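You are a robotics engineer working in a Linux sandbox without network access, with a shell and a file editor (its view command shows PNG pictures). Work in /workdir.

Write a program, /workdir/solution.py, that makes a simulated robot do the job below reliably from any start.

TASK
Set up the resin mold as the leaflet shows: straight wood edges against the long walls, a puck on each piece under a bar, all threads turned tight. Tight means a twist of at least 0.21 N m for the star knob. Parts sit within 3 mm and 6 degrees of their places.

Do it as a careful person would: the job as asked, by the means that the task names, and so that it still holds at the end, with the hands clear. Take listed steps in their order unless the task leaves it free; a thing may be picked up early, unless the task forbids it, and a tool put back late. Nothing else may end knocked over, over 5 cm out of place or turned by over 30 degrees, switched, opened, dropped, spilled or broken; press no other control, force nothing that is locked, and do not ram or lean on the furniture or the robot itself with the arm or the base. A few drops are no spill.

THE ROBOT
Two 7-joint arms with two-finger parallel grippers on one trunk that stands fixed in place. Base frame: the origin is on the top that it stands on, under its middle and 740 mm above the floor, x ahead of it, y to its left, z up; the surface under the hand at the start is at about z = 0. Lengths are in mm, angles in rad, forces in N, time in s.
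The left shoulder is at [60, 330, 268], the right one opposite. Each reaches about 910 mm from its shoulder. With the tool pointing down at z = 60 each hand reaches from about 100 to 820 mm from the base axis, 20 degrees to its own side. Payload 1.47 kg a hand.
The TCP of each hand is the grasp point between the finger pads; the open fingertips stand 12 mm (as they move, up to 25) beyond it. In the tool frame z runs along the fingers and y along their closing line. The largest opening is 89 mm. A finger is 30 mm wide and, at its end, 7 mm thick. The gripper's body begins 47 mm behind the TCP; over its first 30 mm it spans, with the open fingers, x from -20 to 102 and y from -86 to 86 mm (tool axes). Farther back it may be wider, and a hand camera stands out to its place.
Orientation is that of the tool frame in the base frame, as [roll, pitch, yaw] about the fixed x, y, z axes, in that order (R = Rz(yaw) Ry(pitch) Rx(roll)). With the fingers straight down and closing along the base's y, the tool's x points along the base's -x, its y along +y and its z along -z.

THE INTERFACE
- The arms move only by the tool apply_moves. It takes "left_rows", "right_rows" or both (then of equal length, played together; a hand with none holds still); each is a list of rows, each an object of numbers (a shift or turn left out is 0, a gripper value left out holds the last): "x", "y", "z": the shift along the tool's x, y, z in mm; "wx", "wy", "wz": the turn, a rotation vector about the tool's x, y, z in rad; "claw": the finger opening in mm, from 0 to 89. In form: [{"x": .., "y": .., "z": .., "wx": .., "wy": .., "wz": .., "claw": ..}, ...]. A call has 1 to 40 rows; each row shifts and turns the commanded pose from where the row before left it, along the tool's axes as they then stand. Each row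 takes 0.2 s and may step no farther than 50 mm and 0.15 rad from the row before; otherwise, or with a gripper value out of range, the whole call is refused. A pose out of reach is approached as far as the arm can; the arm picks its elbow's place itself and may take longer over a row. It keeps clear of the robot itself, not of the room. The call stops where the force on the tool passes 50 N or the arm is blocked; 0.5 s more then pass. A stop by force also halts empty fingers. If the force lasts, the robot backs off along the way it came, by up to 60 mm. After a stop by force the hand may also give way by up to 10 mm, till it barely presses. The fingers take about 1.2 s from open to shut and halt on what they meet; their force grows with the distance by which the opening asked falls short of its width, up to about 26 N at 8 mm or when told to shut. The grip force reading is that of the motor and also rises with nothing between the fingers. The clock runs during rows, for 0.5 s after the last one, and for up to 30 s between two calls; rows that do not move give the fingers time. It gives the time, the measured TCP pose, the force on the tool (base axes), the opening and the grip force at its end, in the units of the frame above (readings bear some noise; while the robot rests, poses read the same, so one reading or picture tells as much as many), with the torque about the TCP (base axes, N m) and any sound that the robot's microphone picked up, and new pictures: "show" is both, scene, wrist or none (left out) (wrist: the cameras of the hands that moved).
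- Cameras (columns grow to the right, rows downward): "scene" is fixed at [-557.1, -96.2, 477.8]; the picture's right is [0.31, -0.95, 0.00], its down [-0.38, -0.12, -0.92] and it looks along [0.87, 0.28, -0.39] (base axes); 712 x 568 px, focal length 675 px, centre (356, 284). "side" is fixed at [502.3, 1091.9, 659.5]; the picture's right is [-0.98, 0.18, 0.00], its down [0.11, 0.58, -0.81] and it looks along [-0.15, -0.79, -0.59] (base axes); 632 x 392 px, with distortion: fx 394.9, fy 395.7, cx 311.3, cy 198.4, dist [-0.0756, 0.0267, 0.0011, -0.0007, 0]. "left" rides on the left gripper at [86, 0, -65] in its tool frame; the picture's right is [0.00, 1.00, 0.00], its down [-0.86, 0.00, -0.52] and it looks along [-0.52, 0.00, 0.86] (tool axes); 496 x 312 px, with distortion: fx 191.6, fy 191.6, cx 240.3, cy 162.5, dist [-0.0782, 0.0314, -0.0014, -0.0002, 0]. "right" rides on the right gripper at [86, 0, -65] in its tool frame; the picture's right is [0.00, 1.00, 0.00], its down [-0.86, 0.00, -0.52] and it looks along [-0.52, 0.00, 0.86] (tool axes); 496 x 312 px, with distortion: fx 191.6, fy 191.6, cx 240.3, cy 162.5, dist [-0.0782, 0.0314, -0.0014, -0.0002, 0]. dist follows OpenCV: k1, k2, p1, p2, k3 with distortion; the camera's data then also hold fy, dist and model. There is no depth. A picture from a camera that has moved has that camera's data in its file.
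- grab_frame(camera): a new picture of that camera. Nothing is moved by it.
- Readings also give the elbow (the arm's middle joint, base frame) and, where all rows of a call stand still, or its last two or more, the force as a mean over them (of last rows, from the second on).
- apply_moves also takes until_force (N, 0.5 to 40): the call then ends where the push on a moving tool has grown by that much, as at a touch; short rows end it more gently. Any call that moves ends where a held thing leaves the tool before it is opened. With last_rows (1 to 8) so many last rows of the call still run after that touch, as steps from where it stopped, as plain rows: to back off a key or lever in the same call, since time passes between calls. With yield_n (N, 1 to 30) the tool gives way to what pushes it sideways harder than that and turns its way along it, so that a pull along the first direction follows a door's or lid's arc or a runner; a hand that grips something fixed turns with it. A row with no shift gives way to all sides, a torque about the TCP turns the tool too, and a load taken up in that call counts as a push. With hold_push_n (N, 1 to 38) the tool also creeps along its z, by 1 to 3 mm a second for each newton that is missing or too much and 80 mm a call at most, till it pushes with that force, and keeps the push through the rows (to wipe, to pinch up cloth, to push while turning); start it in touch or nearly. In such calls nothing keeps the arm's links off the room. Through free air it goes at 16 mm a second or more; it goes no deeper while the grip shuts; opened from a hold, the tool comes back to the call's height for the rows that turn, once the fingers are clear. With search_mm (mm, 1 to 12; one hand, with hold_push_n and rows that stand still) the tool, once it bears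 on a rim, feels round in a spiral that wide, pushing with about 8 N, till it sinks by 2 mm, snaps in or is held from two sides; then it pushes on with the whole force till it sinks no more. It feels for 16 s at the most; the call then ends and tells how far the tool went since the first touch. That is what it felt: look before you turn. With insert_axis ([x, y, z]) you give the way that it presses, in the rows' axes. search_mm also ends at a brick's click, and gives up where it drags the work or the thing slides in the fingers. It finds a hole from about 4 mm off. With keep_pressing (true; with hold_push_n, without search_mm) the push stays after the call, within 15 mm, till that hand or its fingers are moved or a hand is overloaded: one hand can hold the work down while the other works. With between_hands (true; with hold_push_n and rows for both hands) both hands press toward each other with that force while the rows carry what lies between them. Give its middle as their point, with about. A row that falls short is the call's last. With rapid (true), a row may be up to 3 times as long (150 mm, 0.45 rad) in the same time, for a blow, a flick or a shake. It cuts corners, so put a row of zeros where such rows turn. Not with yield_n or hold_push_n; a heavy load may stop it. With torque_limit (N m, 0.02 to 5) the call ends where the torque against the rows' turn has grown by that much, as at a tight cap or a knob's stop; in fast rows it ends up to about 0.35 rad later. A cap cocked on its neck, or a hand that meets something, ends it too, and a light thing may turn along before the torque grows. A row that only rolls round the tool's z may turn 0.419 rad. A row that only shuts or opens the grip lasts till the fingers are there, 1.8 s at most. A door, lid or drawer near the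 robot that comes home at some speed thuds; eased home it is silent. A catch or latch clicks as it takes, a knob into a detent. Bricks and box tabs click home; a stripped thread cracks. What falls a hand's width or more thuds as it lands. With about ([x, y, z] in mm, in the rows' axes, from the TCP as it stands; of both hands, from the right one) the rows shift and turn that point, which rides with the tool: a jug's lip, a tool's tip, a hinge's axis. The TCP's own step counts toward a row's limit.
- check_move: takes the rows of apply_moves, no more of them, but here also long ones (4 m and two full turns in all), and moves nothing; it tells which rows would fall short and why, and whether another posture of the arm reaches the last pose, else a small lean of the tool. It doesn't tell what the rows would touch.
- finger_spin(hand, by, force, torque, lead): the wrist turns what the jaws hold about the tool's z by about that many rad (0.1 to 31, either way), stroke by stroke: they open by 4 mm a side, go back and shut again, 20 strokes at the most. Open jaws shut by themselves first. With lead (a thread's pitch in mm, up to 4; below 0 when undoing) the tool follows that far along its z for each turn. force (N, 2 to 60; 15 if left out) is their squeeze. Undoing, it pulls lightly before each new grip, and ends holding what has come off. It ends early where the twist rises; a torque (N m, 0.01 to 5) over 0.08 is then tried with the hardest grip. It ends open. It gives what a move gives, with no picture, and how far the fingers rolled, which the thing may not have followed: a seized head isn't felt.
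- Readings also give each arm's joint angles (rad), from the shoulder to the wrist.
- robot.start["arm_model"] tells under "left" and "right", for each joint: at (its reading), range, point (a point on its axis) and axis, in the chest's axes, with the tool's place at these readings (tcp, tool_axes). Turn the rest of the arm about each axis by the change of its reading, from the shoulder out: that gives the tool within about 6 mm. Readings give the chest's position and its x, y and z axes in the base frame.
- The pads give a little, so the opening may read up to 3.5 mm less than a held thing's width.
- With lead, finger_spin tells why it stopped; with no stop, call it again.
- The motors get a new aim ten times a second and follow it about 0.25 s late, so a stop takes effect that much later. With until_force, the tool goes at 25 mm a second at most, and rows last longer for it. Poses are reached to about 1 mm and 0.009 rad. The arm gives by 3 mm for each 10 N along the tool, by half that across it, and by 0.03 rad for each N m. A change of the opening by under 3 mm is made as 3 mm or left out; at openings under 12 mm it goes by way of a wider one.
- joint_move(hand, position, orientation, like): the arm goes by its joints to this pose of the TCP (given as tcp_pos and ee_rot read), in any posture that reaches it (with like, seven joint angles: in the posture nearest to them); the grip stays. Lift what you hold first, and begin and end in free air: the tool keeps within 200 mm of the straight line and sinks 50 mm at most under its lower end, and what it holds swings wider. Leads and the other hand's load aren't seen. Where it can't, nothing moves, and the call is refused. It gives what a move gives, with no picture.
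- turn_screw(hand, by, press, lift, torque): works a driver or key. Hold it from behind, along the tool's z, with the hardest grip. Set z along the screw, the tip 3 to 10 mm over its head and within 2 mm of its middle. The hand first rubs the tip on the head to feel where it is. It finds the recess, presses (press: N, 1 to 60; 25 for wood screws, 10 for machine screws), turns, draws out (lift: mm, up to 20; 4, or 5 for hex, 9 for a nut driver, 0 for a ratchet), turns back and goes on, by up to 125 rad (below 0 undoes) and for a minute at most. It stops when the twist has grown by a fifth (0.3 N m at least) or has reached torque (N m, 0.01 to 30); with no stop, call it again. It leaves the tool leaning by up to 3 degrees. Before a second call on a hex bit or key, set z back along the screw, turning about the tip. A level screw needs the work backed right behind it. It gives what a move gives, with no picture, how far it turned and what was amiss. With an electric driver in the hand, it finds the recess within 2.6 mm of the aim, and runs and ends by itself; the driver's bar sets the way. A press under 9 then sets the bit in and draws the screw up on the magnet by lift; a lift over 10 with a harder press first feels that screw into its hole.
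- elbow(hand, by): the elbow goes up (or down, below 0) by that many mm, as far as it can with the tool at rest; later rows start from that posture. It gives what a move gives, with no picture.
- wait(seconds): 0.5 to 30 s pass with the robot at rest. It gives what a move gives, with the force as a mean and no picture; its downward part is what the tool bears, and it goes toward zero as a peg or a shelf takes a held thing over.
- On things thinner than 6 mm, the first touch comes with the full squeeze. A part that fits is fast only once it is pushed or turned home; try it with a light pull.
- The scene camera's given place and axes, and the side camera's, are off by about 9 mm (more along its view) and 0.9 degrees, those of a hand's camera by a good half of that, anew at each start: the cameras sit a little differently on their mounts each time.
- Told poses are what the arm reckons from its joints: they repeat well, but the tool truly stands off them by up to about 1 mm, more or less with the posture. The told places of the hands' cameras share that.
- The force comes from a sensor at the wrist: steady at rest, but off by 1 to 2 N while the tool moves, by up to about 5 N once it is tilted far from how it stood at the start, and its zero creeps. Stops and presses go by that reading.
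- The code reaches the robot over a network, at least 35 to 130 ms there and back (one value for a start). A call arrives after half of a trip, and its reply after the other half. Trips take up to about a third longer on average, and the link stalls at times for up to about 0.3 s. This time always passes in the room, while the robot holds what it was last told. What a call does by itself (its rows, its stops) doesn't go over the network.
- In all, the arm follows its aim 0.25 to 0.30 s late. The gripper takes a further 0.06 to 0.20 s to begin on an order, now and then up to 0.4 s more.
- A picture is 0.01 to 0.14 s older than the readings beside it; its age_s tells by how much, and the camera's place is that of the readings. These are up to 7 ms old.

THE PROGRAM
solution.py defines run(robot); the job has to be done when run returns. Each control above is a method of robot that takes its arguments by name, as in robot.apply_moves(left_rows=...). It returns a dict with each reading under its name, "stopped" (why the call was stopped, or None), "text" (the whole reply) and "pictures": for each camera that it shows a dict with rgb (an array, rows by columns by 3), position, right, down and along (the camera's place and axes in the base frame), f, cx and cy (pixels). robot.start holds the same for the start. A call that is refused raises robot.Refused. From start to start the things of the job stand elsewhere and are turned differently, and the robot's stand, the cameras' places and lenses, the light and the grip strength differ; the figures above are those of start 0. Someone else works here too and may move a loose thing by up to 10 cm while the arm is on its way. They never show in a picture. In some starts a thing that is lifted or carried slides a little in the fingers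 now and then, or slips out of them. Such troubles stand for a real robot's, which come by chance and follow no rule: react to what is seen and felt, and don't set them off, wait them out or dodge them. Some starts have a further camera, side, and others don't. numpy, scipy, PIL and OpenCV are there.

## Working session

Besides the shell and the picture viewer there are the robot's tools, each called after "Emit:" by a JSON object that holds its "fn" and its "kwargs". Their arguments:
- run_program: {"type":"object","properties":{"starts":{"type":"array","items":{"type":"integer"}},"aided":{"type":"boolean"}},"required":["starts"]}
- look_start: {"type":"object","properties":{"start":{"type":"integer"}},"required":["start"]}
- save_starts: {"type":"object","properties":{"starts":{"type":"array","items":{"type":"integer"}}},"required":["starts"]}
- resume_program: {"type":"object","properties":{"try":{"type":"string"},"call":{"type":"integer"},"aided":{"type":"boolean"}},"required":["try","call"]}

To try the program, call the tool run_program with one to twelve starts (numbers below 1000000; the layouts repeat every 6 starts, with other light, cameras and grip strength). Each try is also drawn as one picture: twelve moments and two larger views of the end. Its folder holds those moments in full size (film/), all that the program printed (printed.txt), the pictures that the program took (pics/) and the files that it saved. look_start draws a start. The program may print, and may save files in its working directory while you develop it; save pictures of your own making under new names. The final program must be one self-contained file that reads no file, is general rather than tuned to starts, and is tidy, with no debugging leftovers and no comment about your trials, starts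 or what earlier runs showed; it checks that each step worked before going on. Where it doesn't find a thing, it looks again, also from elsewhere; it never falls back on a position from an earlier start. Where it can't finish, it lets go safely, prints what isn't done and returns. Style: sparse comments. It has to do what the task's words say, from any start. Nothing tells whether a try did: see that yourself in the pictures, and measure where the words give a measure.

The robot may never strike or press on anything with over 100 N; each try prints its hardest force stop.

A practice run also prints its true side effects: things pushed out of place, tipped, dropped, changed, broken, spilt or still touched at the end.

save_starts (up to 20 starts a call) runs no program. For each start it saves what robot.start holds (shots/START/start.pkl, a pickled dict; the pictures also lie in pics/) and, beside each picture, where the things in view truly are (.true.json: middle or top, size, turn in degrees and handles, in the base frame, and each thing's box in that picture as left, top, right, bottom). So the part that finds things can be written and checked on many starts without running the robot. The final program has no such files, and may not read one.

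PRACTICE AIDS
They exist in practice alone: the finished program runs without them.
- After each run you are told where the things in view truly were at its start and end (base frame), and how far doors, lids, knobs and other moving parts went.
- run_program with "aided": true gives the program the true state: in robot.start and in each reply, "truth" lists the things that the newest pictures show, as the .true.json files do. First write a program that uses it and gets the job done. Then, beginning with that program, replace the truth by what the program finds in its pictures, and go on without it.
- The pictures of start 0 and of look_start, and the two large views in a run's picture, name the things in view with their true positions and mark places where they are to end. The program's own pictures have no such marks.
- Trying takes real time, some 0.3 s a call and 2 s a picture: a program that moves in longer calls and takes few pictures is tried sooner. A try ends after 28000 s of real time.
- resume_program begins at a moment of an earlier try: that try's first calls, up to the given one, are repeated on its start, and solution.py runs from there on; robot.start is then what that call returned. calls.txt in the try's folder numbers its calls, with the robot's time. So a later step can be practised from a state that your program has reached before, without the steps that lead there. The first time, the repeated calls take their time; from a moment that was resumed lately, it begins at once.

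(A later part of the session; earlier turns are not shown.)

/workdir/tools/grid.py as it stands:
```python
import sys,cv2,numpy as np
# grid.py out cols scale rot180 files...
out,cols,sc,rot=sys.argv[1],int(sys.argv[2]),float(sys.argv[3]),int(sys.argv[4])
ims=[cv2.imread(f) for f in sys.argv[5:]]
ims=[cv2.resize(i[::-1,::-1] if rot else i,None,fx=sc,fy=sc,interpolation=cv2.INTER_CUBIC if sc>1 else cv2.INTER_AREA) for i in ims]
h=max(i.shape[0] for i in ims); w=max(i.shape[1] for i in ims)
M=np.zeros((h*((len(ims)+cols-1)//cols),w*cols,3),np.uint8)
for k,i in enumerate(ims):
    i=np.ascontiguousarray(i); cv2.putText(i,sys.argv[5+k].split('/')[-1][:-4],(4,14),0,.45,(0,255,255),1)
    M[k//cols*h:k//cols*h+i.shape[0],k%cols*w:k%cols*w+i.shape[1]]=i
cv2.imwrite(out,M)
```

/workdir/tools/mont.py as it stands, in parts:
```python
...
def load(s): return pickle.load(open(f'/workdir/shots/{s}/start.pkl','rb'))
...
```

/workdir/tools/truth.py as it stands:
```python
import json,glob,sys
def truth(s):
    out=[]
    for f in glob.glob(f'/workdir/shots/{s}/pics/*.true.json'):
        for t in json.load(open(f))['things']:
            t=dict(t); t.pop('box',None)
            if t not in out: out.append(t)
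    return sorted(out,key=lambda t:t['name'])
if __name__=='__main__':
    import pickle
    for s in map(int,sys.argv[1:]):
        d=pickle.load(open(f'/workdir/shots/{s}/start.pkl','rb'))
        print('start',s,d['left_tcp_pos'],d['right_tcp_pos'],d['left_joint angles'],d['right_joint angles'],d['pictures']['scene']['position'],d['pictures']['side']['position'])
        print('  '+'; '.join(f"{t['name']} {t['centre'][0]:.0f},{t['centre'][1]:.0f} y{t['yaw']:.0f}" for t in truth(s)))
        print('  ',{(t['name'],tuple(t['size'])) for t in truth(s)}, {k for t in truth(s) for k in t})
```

```bash
cd /workdir; python tools/truth.py 0 1 2 3 4 5 6; ls runs/004_start0 runs/005_start0 runs/005_start0/pics | head -80
```

```text
start 0 [390.9, 507.8, 313.7] [460.8, 40.1, 346.6] [-0.745, -0.361, 0.211, 2.147, 0.075, 1.349, 2.576] [0.654, 0.25, 0.11, 1.389, -0.028, 1.504, -2.377] [-557.1  -96.2  477.8] [ 502.3 1091.9  659.5]
  clamp bar 237,-8 y-51; clamp bar 273,-42 y-45; cross wall 576,360 y-60; cross wall 615,318 y-57; cross wall 772,396 y-14; long wall 524,534 y-112; long wall 573,453 y-135; maple piece 186,60 y-142; maple piece 89,-43 y-138; mold base 388,201 y-129; red puck 289,-127 y-123; red puck 46,-141 y-111; red puck 228,-180 y-120; red puck 306,-202 y-142; walnut piece 139,281 y-133; walnut piece 80,147 y-121
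   {('clamp bar', (24.0, 168.0, 10.0)), ('red puck', (25.0, 25.0, 16.0)), ('cross wall', (12.0, 124.0, 40.0)), ('maple piece', (98.0, 41.0, 24.0)), ('long wall', (256.0, 20.0, 40.0)), ('walnut piece', (98.0, 41.0, 24.0)), ('mold base', (280.0, 180.0, 79.0))} {'yaw', 'centre', 'name', 'foot_top_z', 'size', 'tilt'}
start 1 [349.3, 302.9, 333.7] [535.7, -17.5, 281.9] [1.108, -0.885, -0.623, 2.271, -0.471, 1.644, -2.501] [0.211, 0.349, 0.459, 1.473, -0.155, 1.354, -2.461] [ 391.2 1154.4  326.6] [-669.1   48.9 1059.7]
  clamp bar 227,-69 y-45; clamp bar 262,-118 y-47; cross wall 567,288 y-31; cross wall 611,233 y-38; cross wall 765,348 y-21; long wall 470,461 y-103; long wall 576,396 y-131; maple piece 200,-10 y-134; maple piece 69,-112 y-131; mold base 384,144 y-139; red puck 253,-223 y-141; red puck 114,-189 y-150; red puck 328,-230 y-121; red puck 136,-280 y-151; walnut piece 92,153 y-150; walnut piece 143,53 y-167
   {('clamp bar', (24.0, 168.0, 10.0)), ('red puck', (25.0, 25.0, 16.0)), ('cross wall', (12.0, 124.0, 40.0)), ('maple piece', (98.0, 41.0, 24.0)), ('long wall', (256.0, 20.0, 40.0)), ('walnut piece', (98.0, 41.0, 24.0)), ('mold base', (280.0, 180.0, 79.0))} {'yaw', 'centre', 'name', 'foot_top_z', 'size', 'tilt'}
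start 2 [346.8, 539.0, 364.2] [383.4, 77.2, 332.8] [-0.918, -0.422, 0.222, 2.049, 0.091, 1.504, 2.417] [0.82, 0.145, 0.087, 1.567, -0.012, 1.429, -2.234] [-644.8 -513.6  614.1] [ 488.6 1107.8  747.9]
  clamp bar 247,-8 y-47; clamp bar 273,-42 y-45; cross wall 554,381 y-46; cross wall 629,331 y-54; cross wall 706,505 y-49; long wall 525,508 y-150; long wall 598,484 y-134; maple piece 187,61 y-134; maple piece 83,-69 y-132; mold base 371,217 y-137; red puck 297,-109 y-169; red puck 106,-127 y-166; red puck 272,-153 y-133; red puck 189,-144 y-160; walnut piece 137,189 y-133; walnut piece 33,186 y-120
   {('clamp bar', (24.0, 168.0, 10.0)), ('red puck', (25.0, 25.0, 16.0)), ('cross wall', (12.0, 124.0, 40.0)), ('maple piece', (98.0, 41.0, 24.0)), ('long wall', (256.0, 20.0, 40.0)), ('walnut piece', (98.0, 41.0, 24.0)), ('mold base', (280.0, 180.0, 79.0))} {'yaw', 'centre', 'name', 'foot_top_z', 'size', 'tilt'}
start 3 [389.1, -41.3, 335.3] [407.1, -448.5, 279.4] [0.742, 0.061, 0.106, 1.662, -0.007, 1.421, -2.29] [-0.995, -0.454, 0.557, 2.258, 0.244, 1.286, 2.588] [  663.4 -1536.1   534.9] [1320.4 -932.4  885.6]
  clamp bar 647,-344 y35; clamp bar 691,-285 y48; cross wall 271,5 y45; cross wall 267,59 y42; cross wall 159,116 y50; long wall 119,-5 y-50; long wall 159,48 y-49; maple piece 563,-375 y-45; maple piece 664,-462 y-49; mold base 440,-156 y-40; red puck 804,-346 y-61; red puck 785,-500 y-17; red puck 730,-431 y-10; red puck 868,-420 y-33; walnut piece 432,-466 y-46; walnut piece 616,-542 y-7
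   {('clamp bar', (24.0, 168.0, 10.0)), ('red puck', (25.0, 25.0, 16.0)), ('cross wall', (12.0, 124.0, 40.0)), ('maple piece', (98.0, 41.0, 24.0)), ('long wall', (256.0, 20.0, 40.0)), ('walnut piece', (98.0, 41.0, 24.0)), ('mold base', (280.0, 180.0, 79.0))} {'yaw', 'centre', 'name', 'foot_top_z', 'size', 'tilt'}
start 4 [278.6, 413.3, 259.0] [462.9, 2.5, 307.7] [-0.944, -0.979, 0.405, 2.628, 0.335, 1.457, 2.393] [0.543, 0.15, 0.161, 1.632, -0.024, 1.361, -2.433] [-891.8 -178.6  534.4] [  16.9 -204.8  985. ]
  clamp bar 229,-12 y-36; clamp bar 280,-64 y-44; cross wall 556,374 y-43; cross wall 655,332 y-60; cross wall 744,455 y-61; long wall 498,518 y-154; long wall 590,477 y-133; maple piece 213,59 y-134; maple piece 101,-29 y-133; mold base 374,197 y-134; red puck 203,-180 y-119; red puck 26,-94 y-157; red puck 324,-125 y-111; red puck 77,-146 y-106; walnut piece 143,178 y-155; walnut piece 24,116 y-137
   {('clamp bar', (24.0, 168.0, 10.0)), ('red puck', (25.0, 25.0, 16.0)), ('cross wall', (12.0, 124.0, 40.0)), ('maple piece', (98.0, 41.0, 24.0)), ('long wall', (256.0, 20.0, 40.0)), ('walnut piece', (98.0, 41.0, 24.0)), ('mold base', (280.0, 180.0, 79.0))} {'yaw', 'centre', 'name', 'foot_top_z', 'size', 'tilt'}
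start 5 [352.5, 300.0, 349.8] [509.4, -37.8, 278.3] [0.632, -0.679, -0.354, 2.238, -0.218, 1.553, -2.786] [0.134, 0.225, 0.499, 1.648, -0.11, 1.299, -2.489] [ 342.  1109.6  499.1] [-714.2 -220.5  887.8]
  clamp bar 242,-68 y-37; clamp bar 346,-83 y-50; cross wall 567,301 y-37; cross wall 579,166 y-57; cross wall 694,309 y-62; long wall 518,485 y-118; long wall 581,412 y-137; maple piece 224,13 y-142; maple piece 77,-117 y-120; mold base 380,162 y-133; red puck 161,-155 y-140; red puck 96,-212 y-113; red puck 263,-261 y-102; red puck 206,-283 y-113; walnut piece 81,147 y-117; walnut piece 146,39 y-147
   {('clamp bar', (24.0, 168.0, 10.0)), ('red puck', (25.0, 25.0, 16.0)), ('cross wall', (12.0, 124.0, 40.0)), ('maple piece', (98.0, 41.0, 24.0)), ('long wall', (256.0, 20.0, 40.0)), ('walnut piece', (98.0, 41.0, 24.0)), ('mold base', (280.0, 180.0, 79.0))} {'yaw', 'centre', 'name', 'foot_top_z', 'size', 'tilt'}
start 6 [407.5, 494.1, 272.1] [386.6, 58.3, 326.6] [-1.065, -0.374, 0.543, 2.227, 0.201, 1.243, 2.524] [0.796, 0.098, 0.079, 1.642, -0.007, 1.401, -2.265] [-584.9  -51.6  441.7] [-130.  -235.1  913.1]
  clamp bar 237,-8 y-51; clamp bar 273,-42 y-45; cross wall 576,360 y-60; cross wall 615,318 y-57; cross wall 772,396 y-14; long wall 524,534 y-112; long wall 573,452 y-135; maple piece 186,60 y-142; maple piece 89,-43 y-138; mold base 388,201 y-129; red puck 289,-127 y-123; red puck 46,-141 y-111; red puck 228,-180 y-121; red puck 306,-202 y-142; walnut piece 139,281 y-133; walnut piece 80,147 y-121
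   {('clamp bar', (24.0, 168.0, 10.0)), ('red puck', (25.0, 25.0, 16.0)), ('cross wall', (12.0, 124.0, 40.0)), ('maple piece', (98.0, 41.0, 24.0)), ('long wall', (256.0, 20.0, 40.0)), ('walnut piece', (98.0, 41.0, 24.0)), ('mold base', (280.0, 180.0, 79.0))} {'yaw', 'centre', 'name', 'foot_top_z', 'size', 'tilt'}
runs/004_start0:
calls.txt
film
film.png
pics
printed.txt
shots.pkl
solution.py

runs/005_start0:
calls.txt
film
film.png
pics
printed.txt
shots.pkl
solution.py

runs/005_start0/pics:
000_left.json
000_left.png
000_right.json
000_right.png
000_scene.json
000_scene.png
000_side.json
000_side.png
005_left.json
005_left.png
008_left.json
008_left.png
012_left.json
012_left.png
015_left.json
015_left.png
019_left.json
019_left.png
022_left.json
022_left.png
026_left.json
026_left.png
029_left.json
029_left.png
032_left.json
032_left.png
036_left.json
036_left.png
039_left.json
039_left.png
043_left.json
043_left.png
046_left.json
046_left.png
049_left.json
049_left.png
053_left.json
053_left.png
056_left.json
056_left.png
059_left.json
059_left.png
063_left.json
063_left.png
066_left.json
066_left.png
071_left.json
071_left.png
074_left.json
074_left.png
078_left.json
078_left.png
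081_left.json
081_left.png
085_left.json
085_left.png
088_left.json
088_left.png
092_left.json
092_left.png
095_left.json
```

View /workdir/start0/pics/000_side.png

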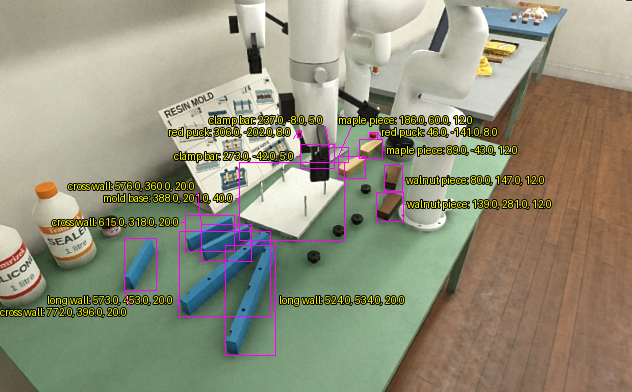

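View /workdir/start0/pics/000_scene.png

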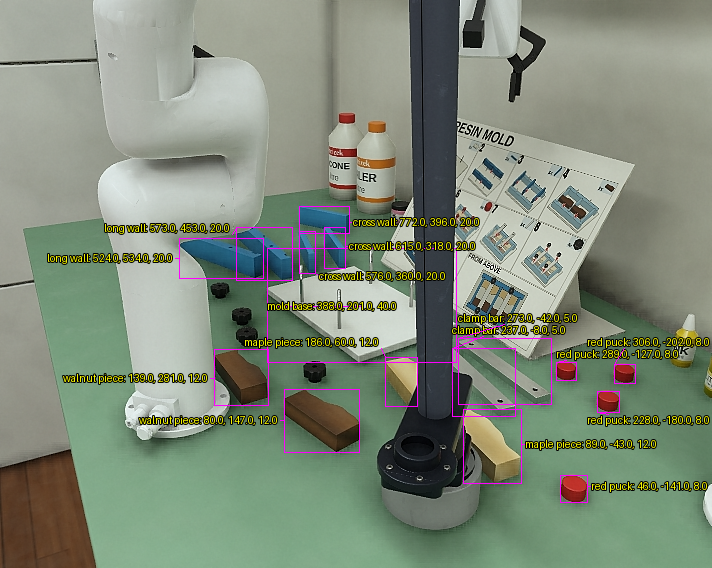

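View /workdir/view/a.png

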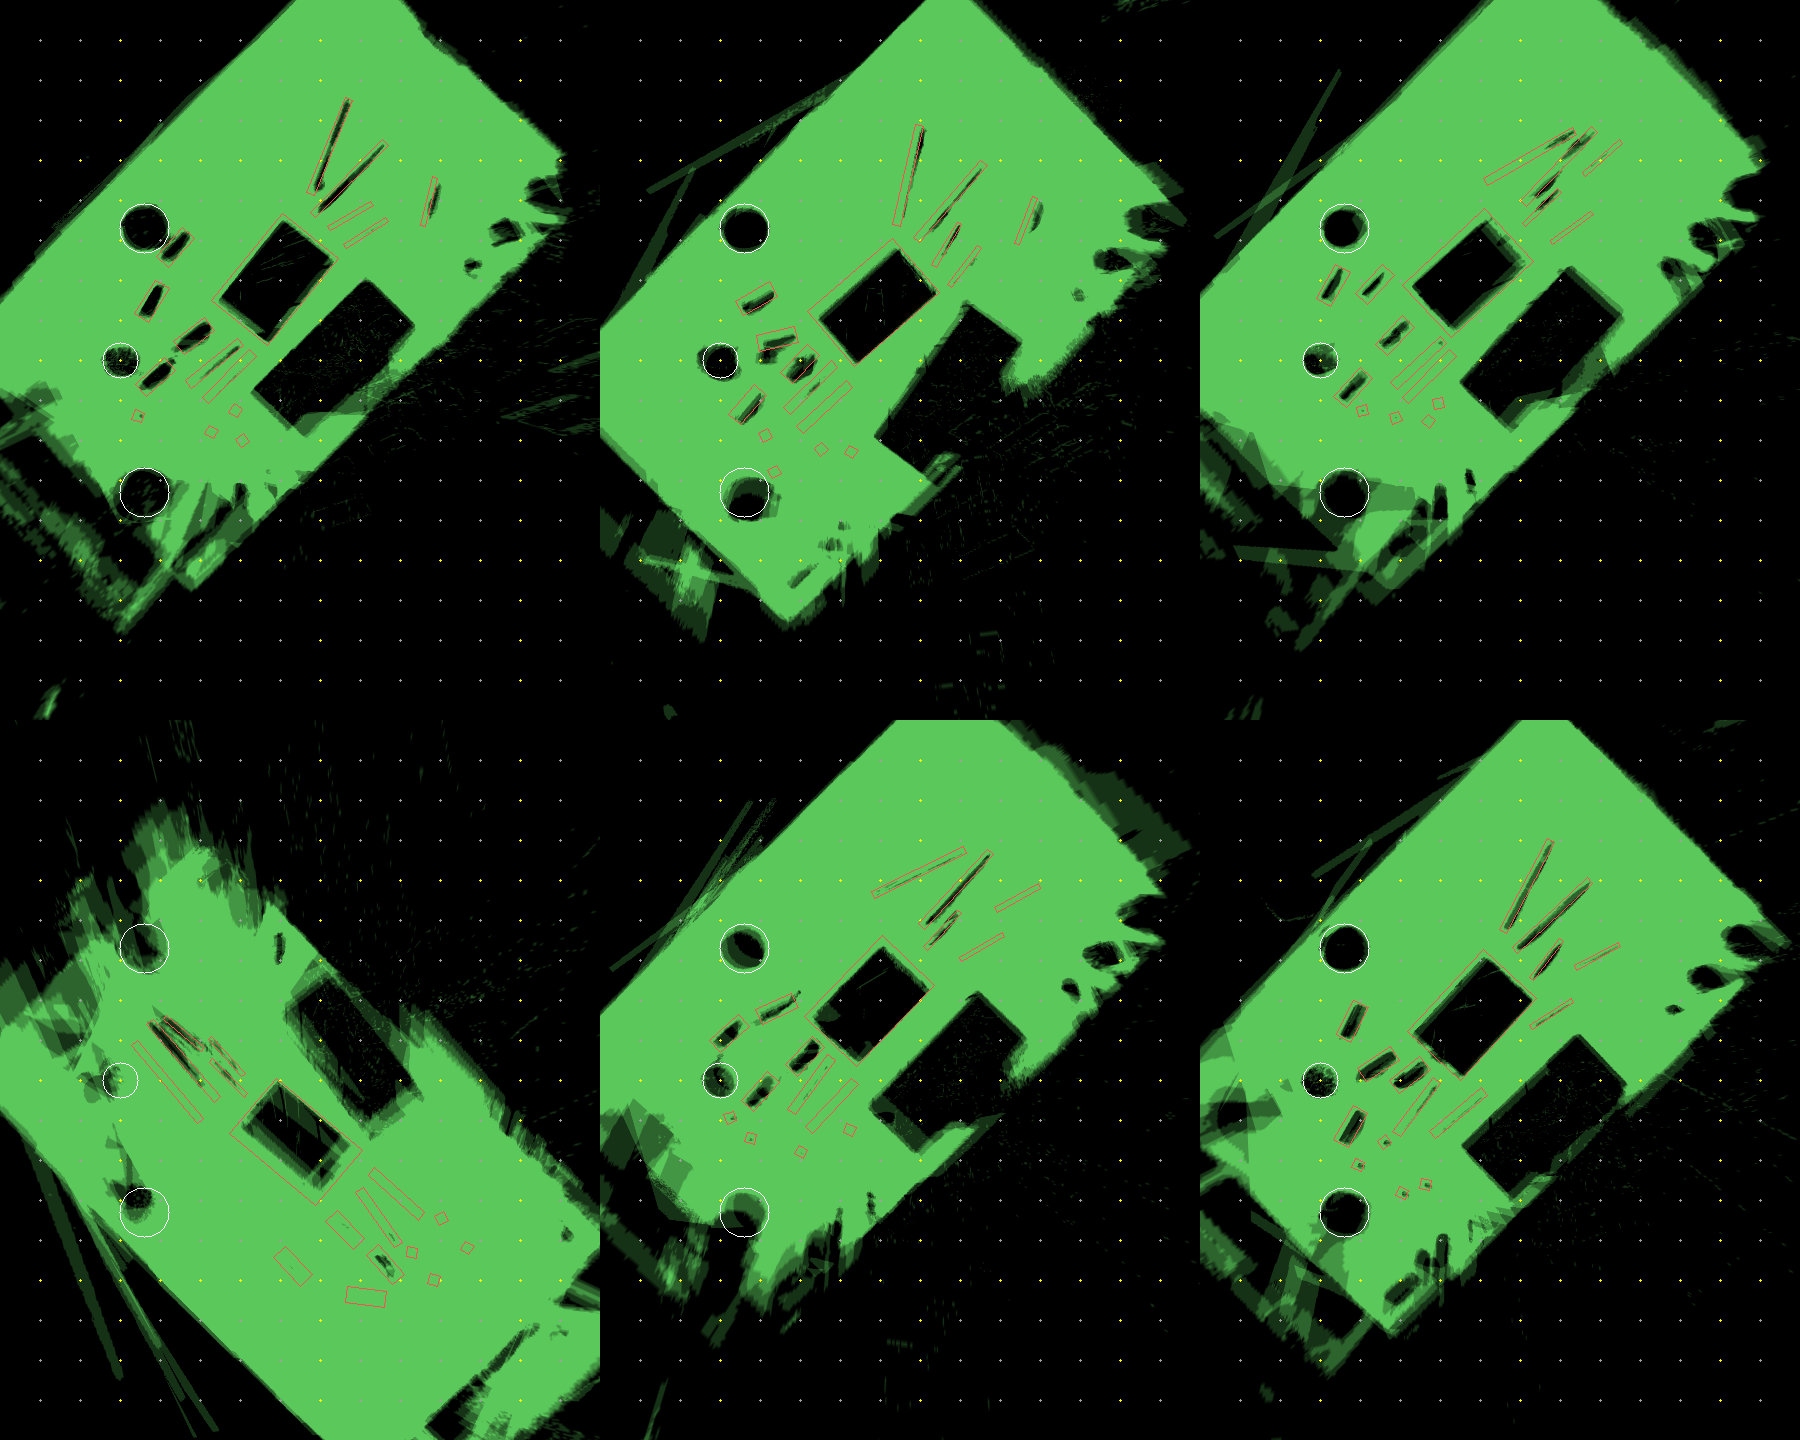

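```bash
cd /workdir; ls runs/005_start0/pics/*.png | wc -l; python tools/grid.py view/b.png 4 1 0 $(ls runs/005_start0/pics/*.png | grep -v 000_ | head -16); python tools/grid.py view/c.png 4 1 0 $(ls runs/005_start0/pics/*.png | grep -v 000_ | tail -n +17 | head -16)
```

```text
64
```

View /workdir/view/b.png

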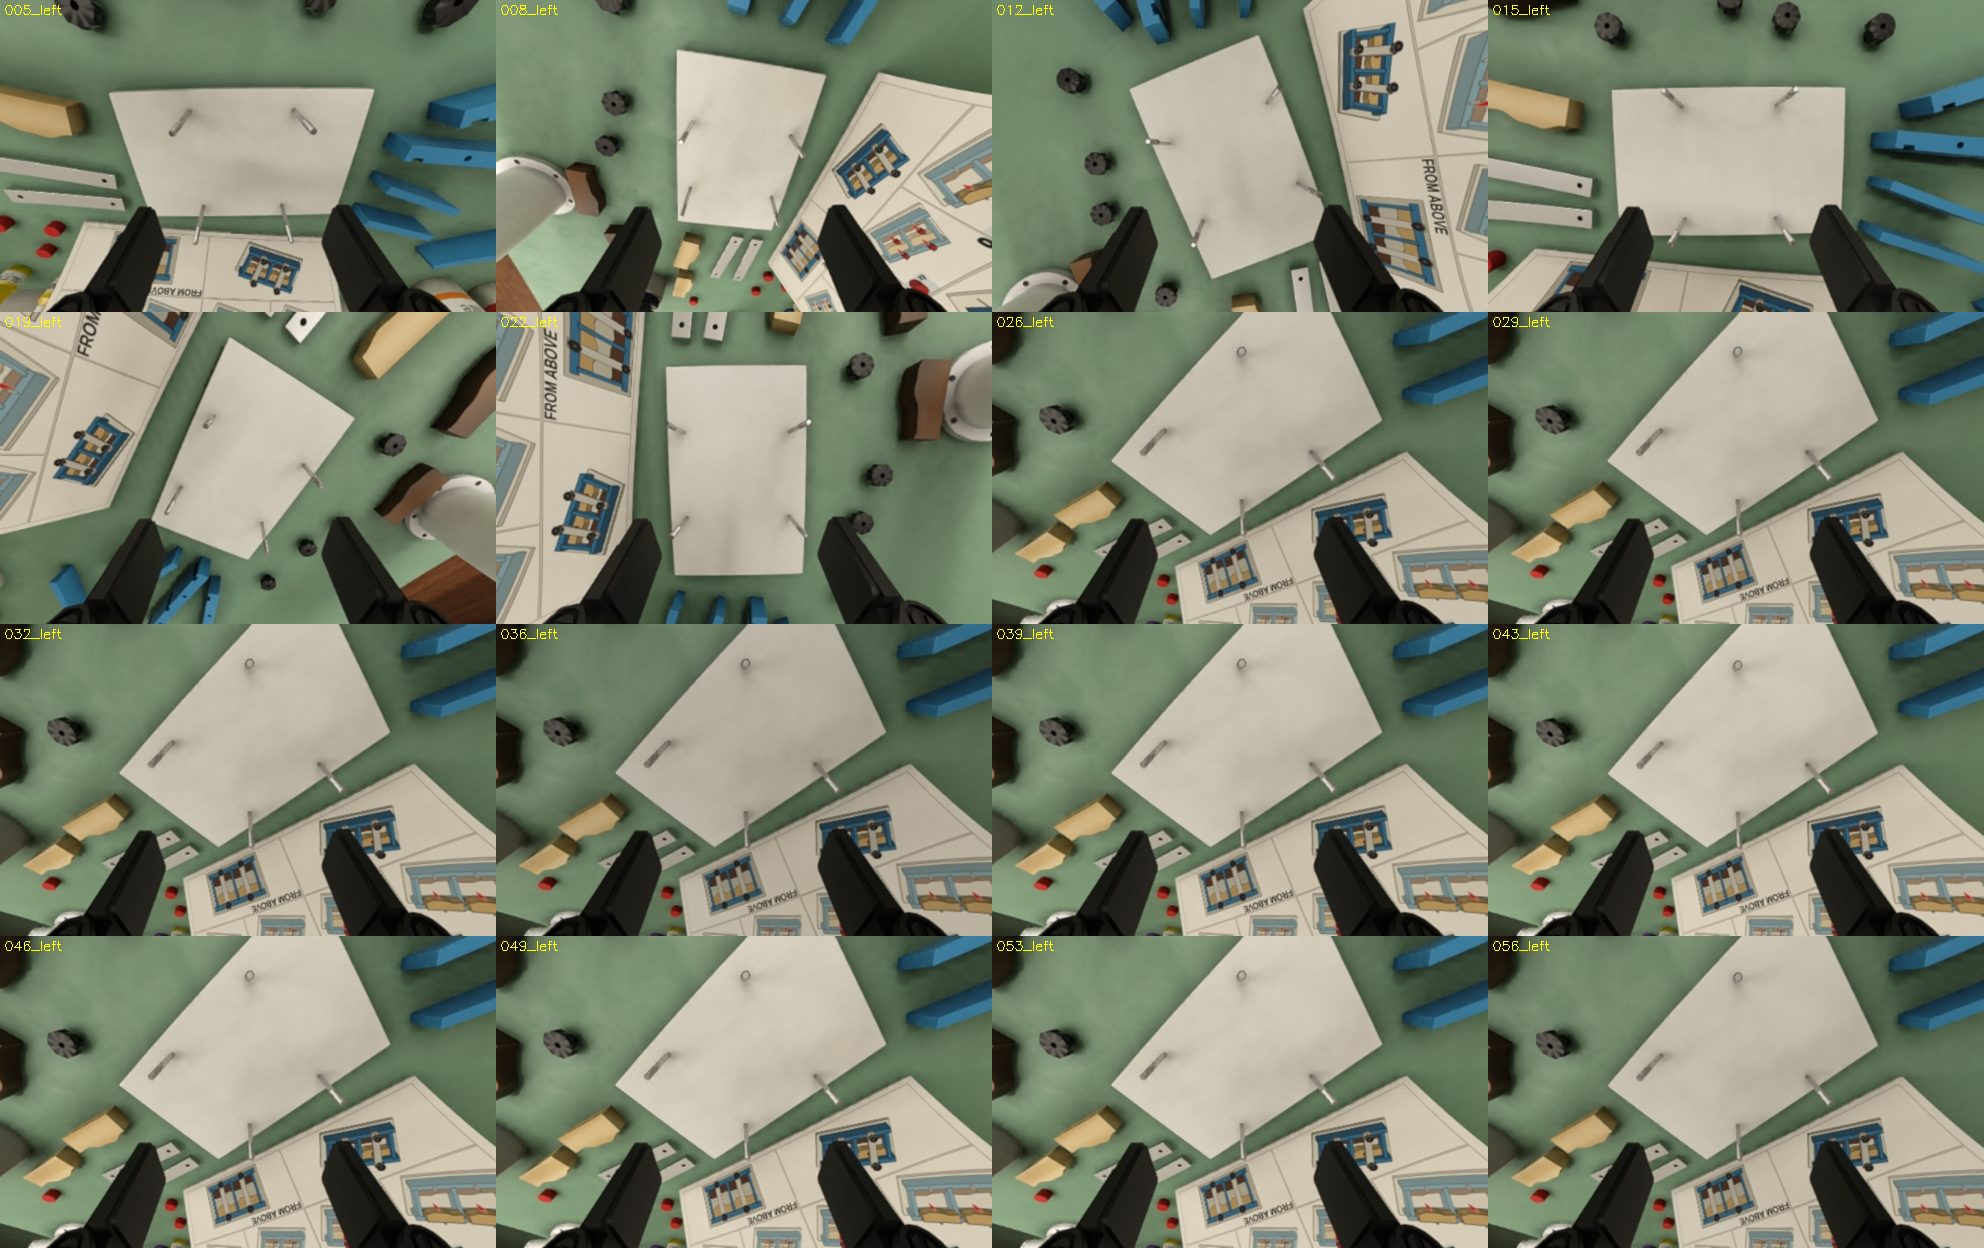

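View /workdir/view/c.png

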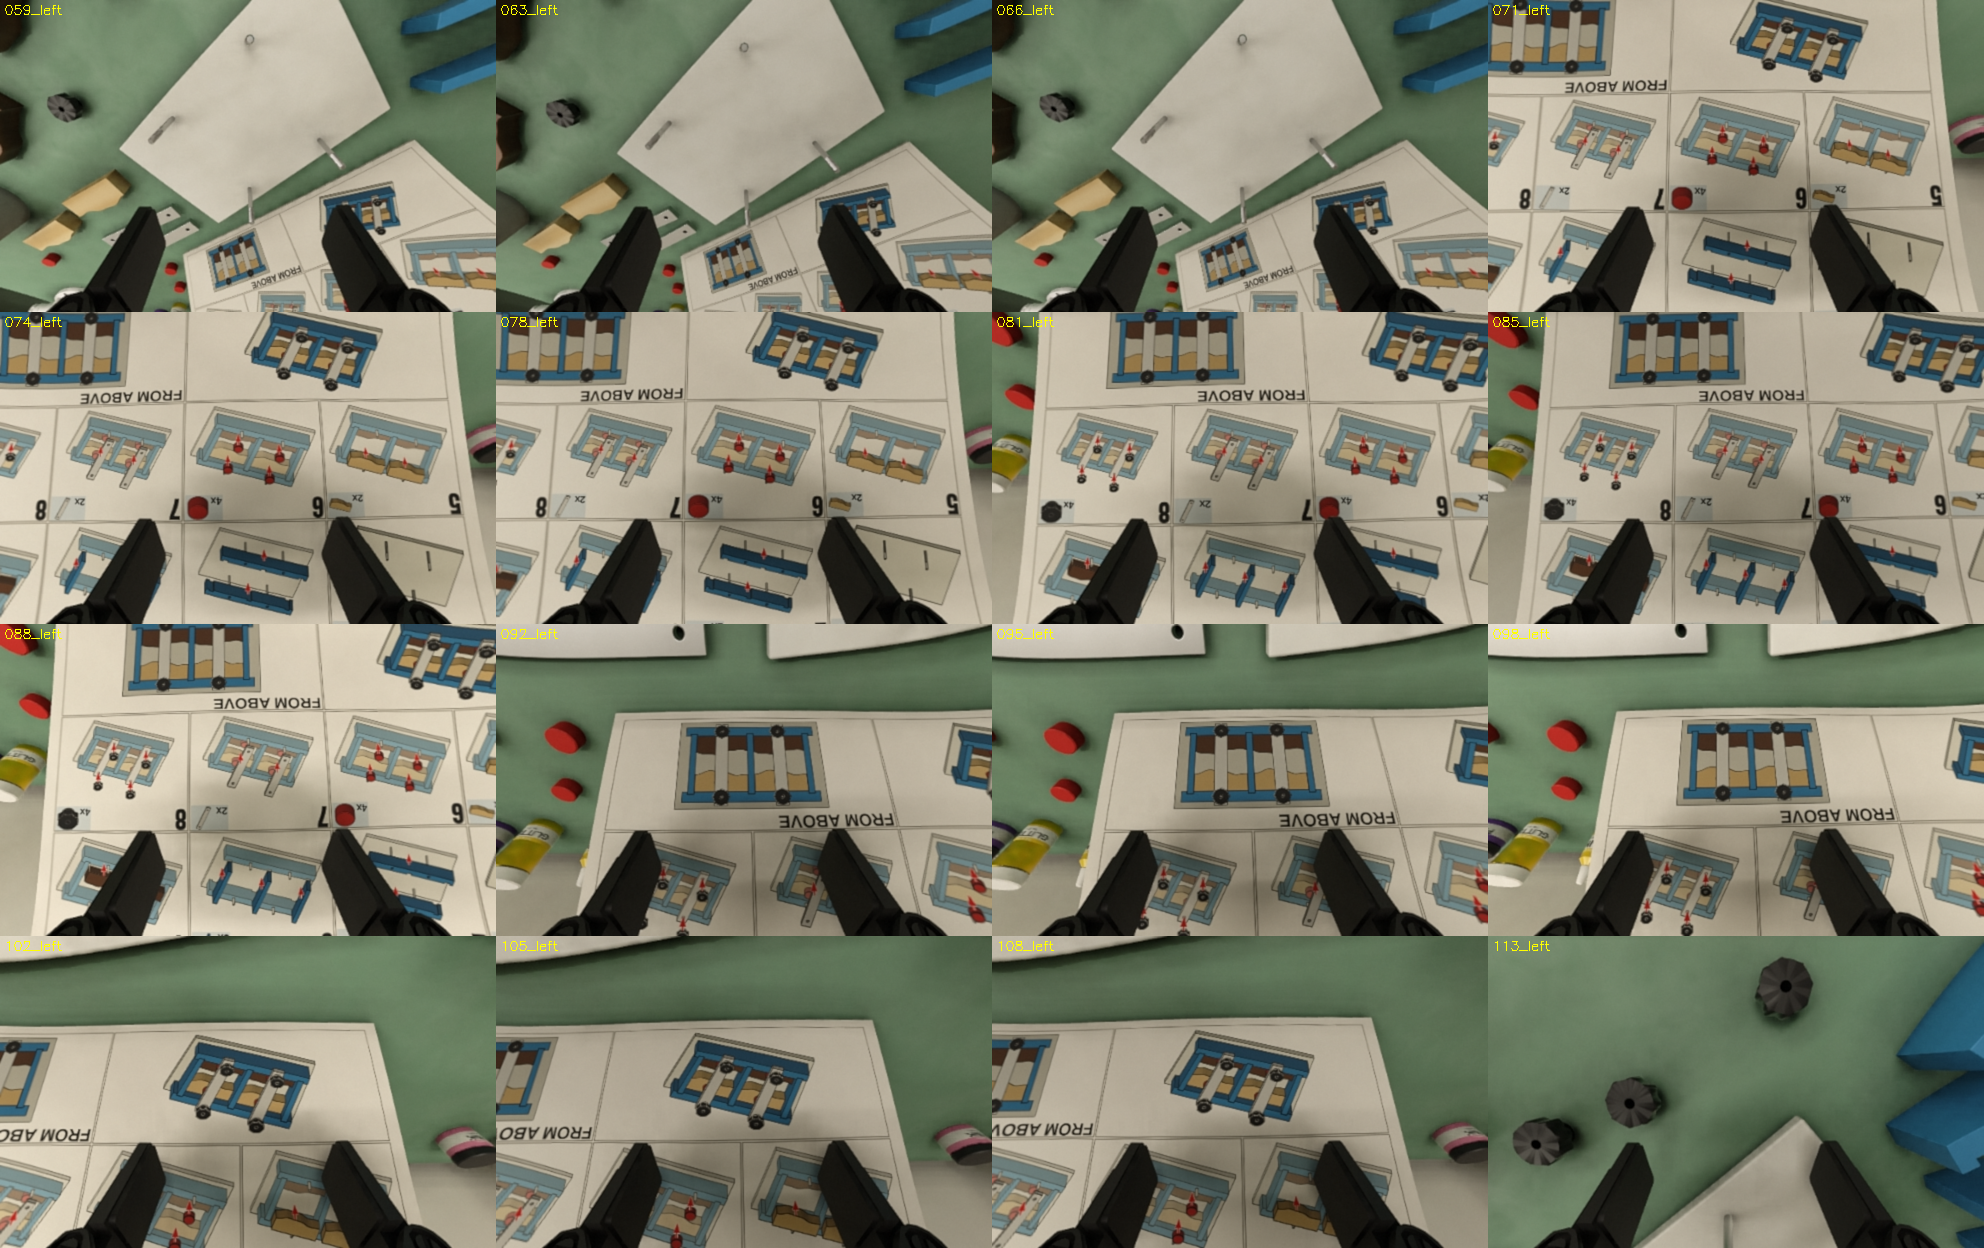

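```bash
cd /workdir; grep -h "joint_move\|REFUSED" runs/005_start0/printed.txt | cut -c1-220 | head -12; grep -n "joint_move" -B1 runs/005_start0/calls.txt | cut -c1-200 | head -24; cat dev/room.py | head -40; python - <<'E'
import pickle,numpy as np
d=pickle.load(open('/workdir/shots/0/start.pkl','rb'))
print(d['arm_model']['left']['range'],d['arm_model']['right']['range']); print(d.keys())
for s in range(52):
    d=pickle.load(open(f'/workdir/shots/{s}/start.pkl','rb'))
    for c in ('scene','side'):
        if c in d['pictures']:
            p=d['pictures'][c]
            if p['position'][2]>900 or p['along'][2]>-.3: print(s,s%6,c,np.round(p['position']),np.round(p['along'],2))
E
```

```text
joint_move [409.5  183.59 154.85] [-1.65 -0.3   2.03  2.06  0.12  1.38  2.75] -> [409.3 183.5 154.8] [-1.6  -0.34  1.97  2.06  0.15  1.39  2.73] t 15.3 None real 1.6
joint_move [381.09 161.84 191.95] [-2.29  0.37  2.74  2.5  -0.05  0.95 -1.25] -> [381.1 162.  191.7] [-2.15  0.4   2.6   2.5  -0.12  0.96 -1.19] t 21.7 None real 2.9
joint_move [380. 200. 170.] [-2.32  0.38  2.72  2.56 -0.19  0.94  2.28] -> [379.9 200.3 169.9] [-2.29  0.39  2.69  2.56 -0.2   0.94  2.29] t 31.5 None real 3.1
joint_move [430. 150. 230.] [-0.31 -0.26  0.71  2.24  0.19  1.11  2.65] -> [430.1 149.9 230.1] [-0.3  -0.26  0.7   2.24  0.18  1.11  2.65] t 59.5 None real 1.9
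joint_move [400. 200. 250.] [ 0.47 -0.37 -0.09  2.35 -0.04  1.17  2.75] -> [399.4 200.7 250. ] [ 0.46 -0.38 -0.09  2.35 -0.03  1.16  2.75] t 88.0 None real 1.0
joint_move [422.33 260.46 203.95] [ 1.    0.96  0.06  0.67 -0.05  1.51 -0.01] -> [422.2 260.7 203.4] [ 0.96  0.96  0.15  0.67 -0.12  1.51  0.01] t 109.0 None real 1.2
joint_move [365.55 188.04 174.78] [ 1.11  0.27 -0.02  1.99 -0.47  0.53  0.93] -> [365.  188.  175.2] [ 1.11  0.27 -0.03  1.99 -0.47  0.53  0.93] t 112.5 None real 1.3
joint_move [386.28 198.87 176.81] [ 0.67  1.12  1.04  0.71 -0.78  1.87 -2.75] -> [386. 199. 177.] [ 0.67  1.1   0.99  0.73 -0.73  1.84 -2.76] t 123.3 None real 0.9
joint_move [250.6   76.62 207.56] [ 0.65 -0.16  0.42  2.31  0.25  0.85 -0.83] -> [250.9  76.9 207.9] [ 0.64 -0.16  0.43  2.31  0.26  0.84 -0.83] t 127.5 None real 1.6
joint_move [165.99  25.35  93.9 ] [ 0.17 -0.32  0.92  2.85 -1.26 -0.22  1.4 ] -> [166.1  25.3  93.8] [ 0.24 -0.31  0.86  2.88 -1.16 -0.2   1.3 ] t 134.3 None real 1.3
joint_move [234.11 -42.53  85.79] [ 2.68  0.35 -1.79  2.54 -2.43 -0.39  2.75] -> [233.8 -42.9  85.7] [ 2.68  0.39 -1.81  2.57 -2.31 -0.41  2.63] t 144.7 None real 1.9
joint_move [140.8    0.   207.43] [ 1.61 -0.32 -0.48  2.41  0.26  1.2   1.05] -> [140.8  -0.  207.7] [ 1.54 -0.31 -0.41  2.41  0.27  1.2   1.03] t 149.5 None real 2.2
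10-10 12.6 s grab_frame
11:11 15.3 s joint_move
--
13-13 16.4 s grab_frame
14:14 21.7 s joint_move
--
19-19 25.6 s grab_frame
20:20 31.5 s joint_move
--
58-58 56.3 s grab_frame
59:59 59.5 s joint_move
--
95-95 86.4 s grab_frame
96:96 88.0 s joint_move
--
110-110 106.8 s grab_frame
111:111 109.0 s joint_move
--
113-113 110.1 s grab_frame
114:114 112.5 s joint_move
--
122-122 121.7 s grab_frame
123:123 123.3 s joint_move
--
import pickle,cv2,numpy as np,sys
sys.path.insert(0,'/workdir/tools'); from truth import truth
def pj(pic,P):
    R=np.array([pic['right'],pic['down'],pic['along']]); X=(P-pic['position'])@R.T; x=X[:,:2]/np.maximum(X[:,2:],1)
    d=pic.get('dist',np.zeros(5)); r2=np.minimum((x**2).sum(1)[:,None],4); x=x*(1+d[0]*r2+d[1]*r2*r2)
    return x*pic['f']+[pic['cx'],pic['cy']]
out=[]
X,Y=np.meshgrid(np.arange(-300,1200,2.5),np.arange(900,-900,-2.5)); P=np.c_[X.ravel(),Y.ravel(),0*X.ravel()]
for L in range(6):
    st=[]
    for s in range(L,52,6):
        d=pickle.load(open(f'/workdir/shots/{s}/start.pkl','rb'))
        for c in ('scene','side','left','right'):
            pic=d['pictures'][c]; u=pj(pic,P).astype(np.float32).reshape(*X.shape,2); f=pic['rgb'].astype(np.float32)
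            g=((f[...,1]>f[...,0]*1.08)&(f[...,1]>f[...,2]*1.08)&(f[...,1]>40)).astype(np.float32)
            st.append(cv2.remap(g,u[...,0],u[...,1],1))
    im=np.dstack([np.clip(np.sum(st,0)/4,0,1)*k for k in (90,200,90)]).astype(np.uint8)
    T=lambda x,y:(int((x+300)/2.5),int((900-y)/2.5))
    for x in range(-200,1200,100):
        for y in range(-800,900,100): cv2.circle(im,T(x,y),1,(255,255,0) if x%500==0 or y%500==0 else (160,160,160),-1)
    for x,y,r in ((60,330,63),(60,-330,63),(0,0,45)): cv2.circle(im,T(x,y),int(r/2.5),(255,255,255),1)
    for t in truth(L): cv2.polylines(im,[np.array([T(*p) for p in cv2.boxPoints((t['centre'][:2],t['size'][:2],t['yaw']))])],True,(255,80,80))
    out.append(im)
cv2.imwrite('/workdir/view/a.png',np.vstack([np.hstack(out[:3]),np.hstack(out[3:])])[...,::-1])
ims=[]
for s in range(52):
    d=pickle.load(open(f'/workdir/shots/{s}/start.pkl','rb')); p=d['pictures']['side']
    if p['position'][2]>900: ims.append(cv2.putText(p['rgb'].copy(),f"{s} {p['position'].round()}",(4,14),0,.5,(255,0,0),1))
print(len(ims)); ims=ims[:12]
cv2.imwrite('/workdir/view/b.png',cv2.resize(np.vstack([np.hstack(ims[i:i+4]) for i in range(0,12,4)]),None,fx=.75,fy=.75)[...,::-1])
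[[-3.05433, 3.05433], [-2.02458, 2.05949], [-3.05433, 3.05433], [-0.05236, 3.15905], [-3.05433, 3.05433], [-1.65806, 3.10669], [-3.05433, 3.05433]] [[-3.05433, 3.05433], [-2.02458, 2.05949], [-3.05433, 3.05433], [-0.05236, 3.15905], [-3.05433, 3.05433], [-1.65806, 3.10669], [-3.05433, 3.05433]]
dict_keys(['stopped', 'text', 'time_s', 'left_tcp_pos', 'left_ee_rot', 'left_wrist_force', 'left_torque', 'left_gripper_width', 'left_finger_force', 'left_joint angles', 'left_elbow', 'right_tcp_pos', 'right_ee_rot', 'right_wrist_force', 'right_torque', 'right_gripper_width', 'right_finger_force', 'right_joint angles', 'right_elbow', 'chest position', 'chest axes', 'pictures', 'arm_model'])
1 1 scene [ 391. 1154.  327.] [ 0.09 -0.97 -0.21]
1 1 side [-669.   49. 1060.] [ 0.72  0.05 -0.69]
4 4 side [  17. -205.  985.] [ 0.23  0.38 -0.9 ]
6 0 side [-130. -235.  913.] [ 0.31  0.44 -0.84]
8 2 side [863. 542. 958.] [-0.46 -0.26 -0.85]
9 3 side [-136.   68. 1007.] [ 0.47 -0.21 -0.86]
10 4 scene [-493. -258.  344.] [ 0.81  0.52 -0.27]
14 2 side [  11. -211.  958.] [ 0.16  0.46 -0.87]
15 3 side [ 915. -624.  956.] [-0.46  0.23 -0.86]
19 1 side [-662.  -31. 1595.] [ 0.54  0.09 -0.83]
20 2 side [  20. -231.  947.] [ 0.14  0.47 -0.87]
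21 3 side [-223.  150.  907.] [ 0.56 -0.27 -0.78]
23 5 side [-127. -167.  972.] [ 0.44  0.22 -0.87]
25 1 side [-852. -340. 1344.] [ 0.65  0.24 -0.72]
26 2 side [-1032.  -406.  1024.] [ 0.75  0.36 -0.55]
27 3 side [  695. -1727.  1096.] [-0.09  0.83 -0.56]
30 0 scene [-552. -186.  328.] [ 0.89  0.39 -0.25]
32 2 side [ -53. -186.  949.] [ 0.21  0.45 -0.87]
33 3 side [-211.  141.  921.] [ 0.55 -0.26 -0.79]
35 5 side [-753.   37.  930.] [ 0.8   0.05 -0.6 ]
38 2 scene [-465. -270.  355.] [ 0.77  0.57 -0.27]
38 2 side [-280. -248. 1242.] [ 0.36  0.38 -0.85]
39 3 side [  507. -1220.  1137.] [ 0.01  0.68 -0.74]
41 5 side [ 401.  826. 1007.] [ 0.   -0.55 -0.84]
42 0 side [-114. -215.  936.] [ 0.29  0.44 -0.85]
44 2 side [  30. -192.  975.] [ 0.16  0.42 -0.89]
45 3 side [  382. -1803.  1026.] [ 0.07  0.86 -0.51]
48 0 side [823. 618. 939.] [-0.42 -0.34 -0.84]
49 1 side [-822. -313. 1386.] [ 0.63  0.24 -0.74]
51 3 scene [  554. -1573.   464.] [-0.02  0.97 -0.24]
51 3 side [  550. -1194.  1156.] [-0.02  0.67 -0.74]
```

```bash
cd /workdir; python - <<'E'
import pickle,numpy as np,cv2
def pj(pic,P):
    R=np.array([pic['right'],pic['down'],pic['along']]); X=(P-pic['position'])@R.T; x=X[:,:2]/np.maximum(X[:,2:],1)
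    d=pic.get('dist',np.zeros(5)); r2=np.minimum((x**2).sum(1)[:,None],4); x=x*(1+d[0]*r2+d[1]*r2*r2)
    return x*pic['f']+[pic['cx'],pic['cy']]
ims=[]
for s,c in ((26,'side'),(25,'side'),(1,'scene'),(27,'side'),(45,'side'),(51,'scene')):
    p=pickle.load(open(f'/workdir/shots/{s}/start.pkl','rb'))['pictures'][c]; im=p['rgb'].copy()
    n=np.array([1,-1])/2**.5 if s%6!=3 else np.array([1,1])/2**.5; d=(710 if s%6!=3 else 800)/2**.5; t=np.array([-n[1],n[0]])
    for z in (0,500,600,700,800):
        for off,col in ((0,(255,0,0)),(200,(0,0,255))):
            P=np.array([[*(n*(d-off)+t*k),z] for k in np.arange(-600,1300,100)]); 
            for u in pj(p,P):
                if abs(u).max()<2000: cv2.circle(im,tuple(int(v) for v in u),1,col,-1)
    ims.append(cv2.resize(im,(632,int(im.shape[0]*632/im.shape[1]))))
H=max(i.shape[0] for i in ims); ims=[np.pad(i,((0,H-i.shape[0]),(0,0),(0,0))) for i in ims]
cv2.imwrite('view/b.png',np.vstack([np.hstack(ims[:3]),np.hstack(ims[3:])])[...,::-1])
E
```

```text
(no output)
```

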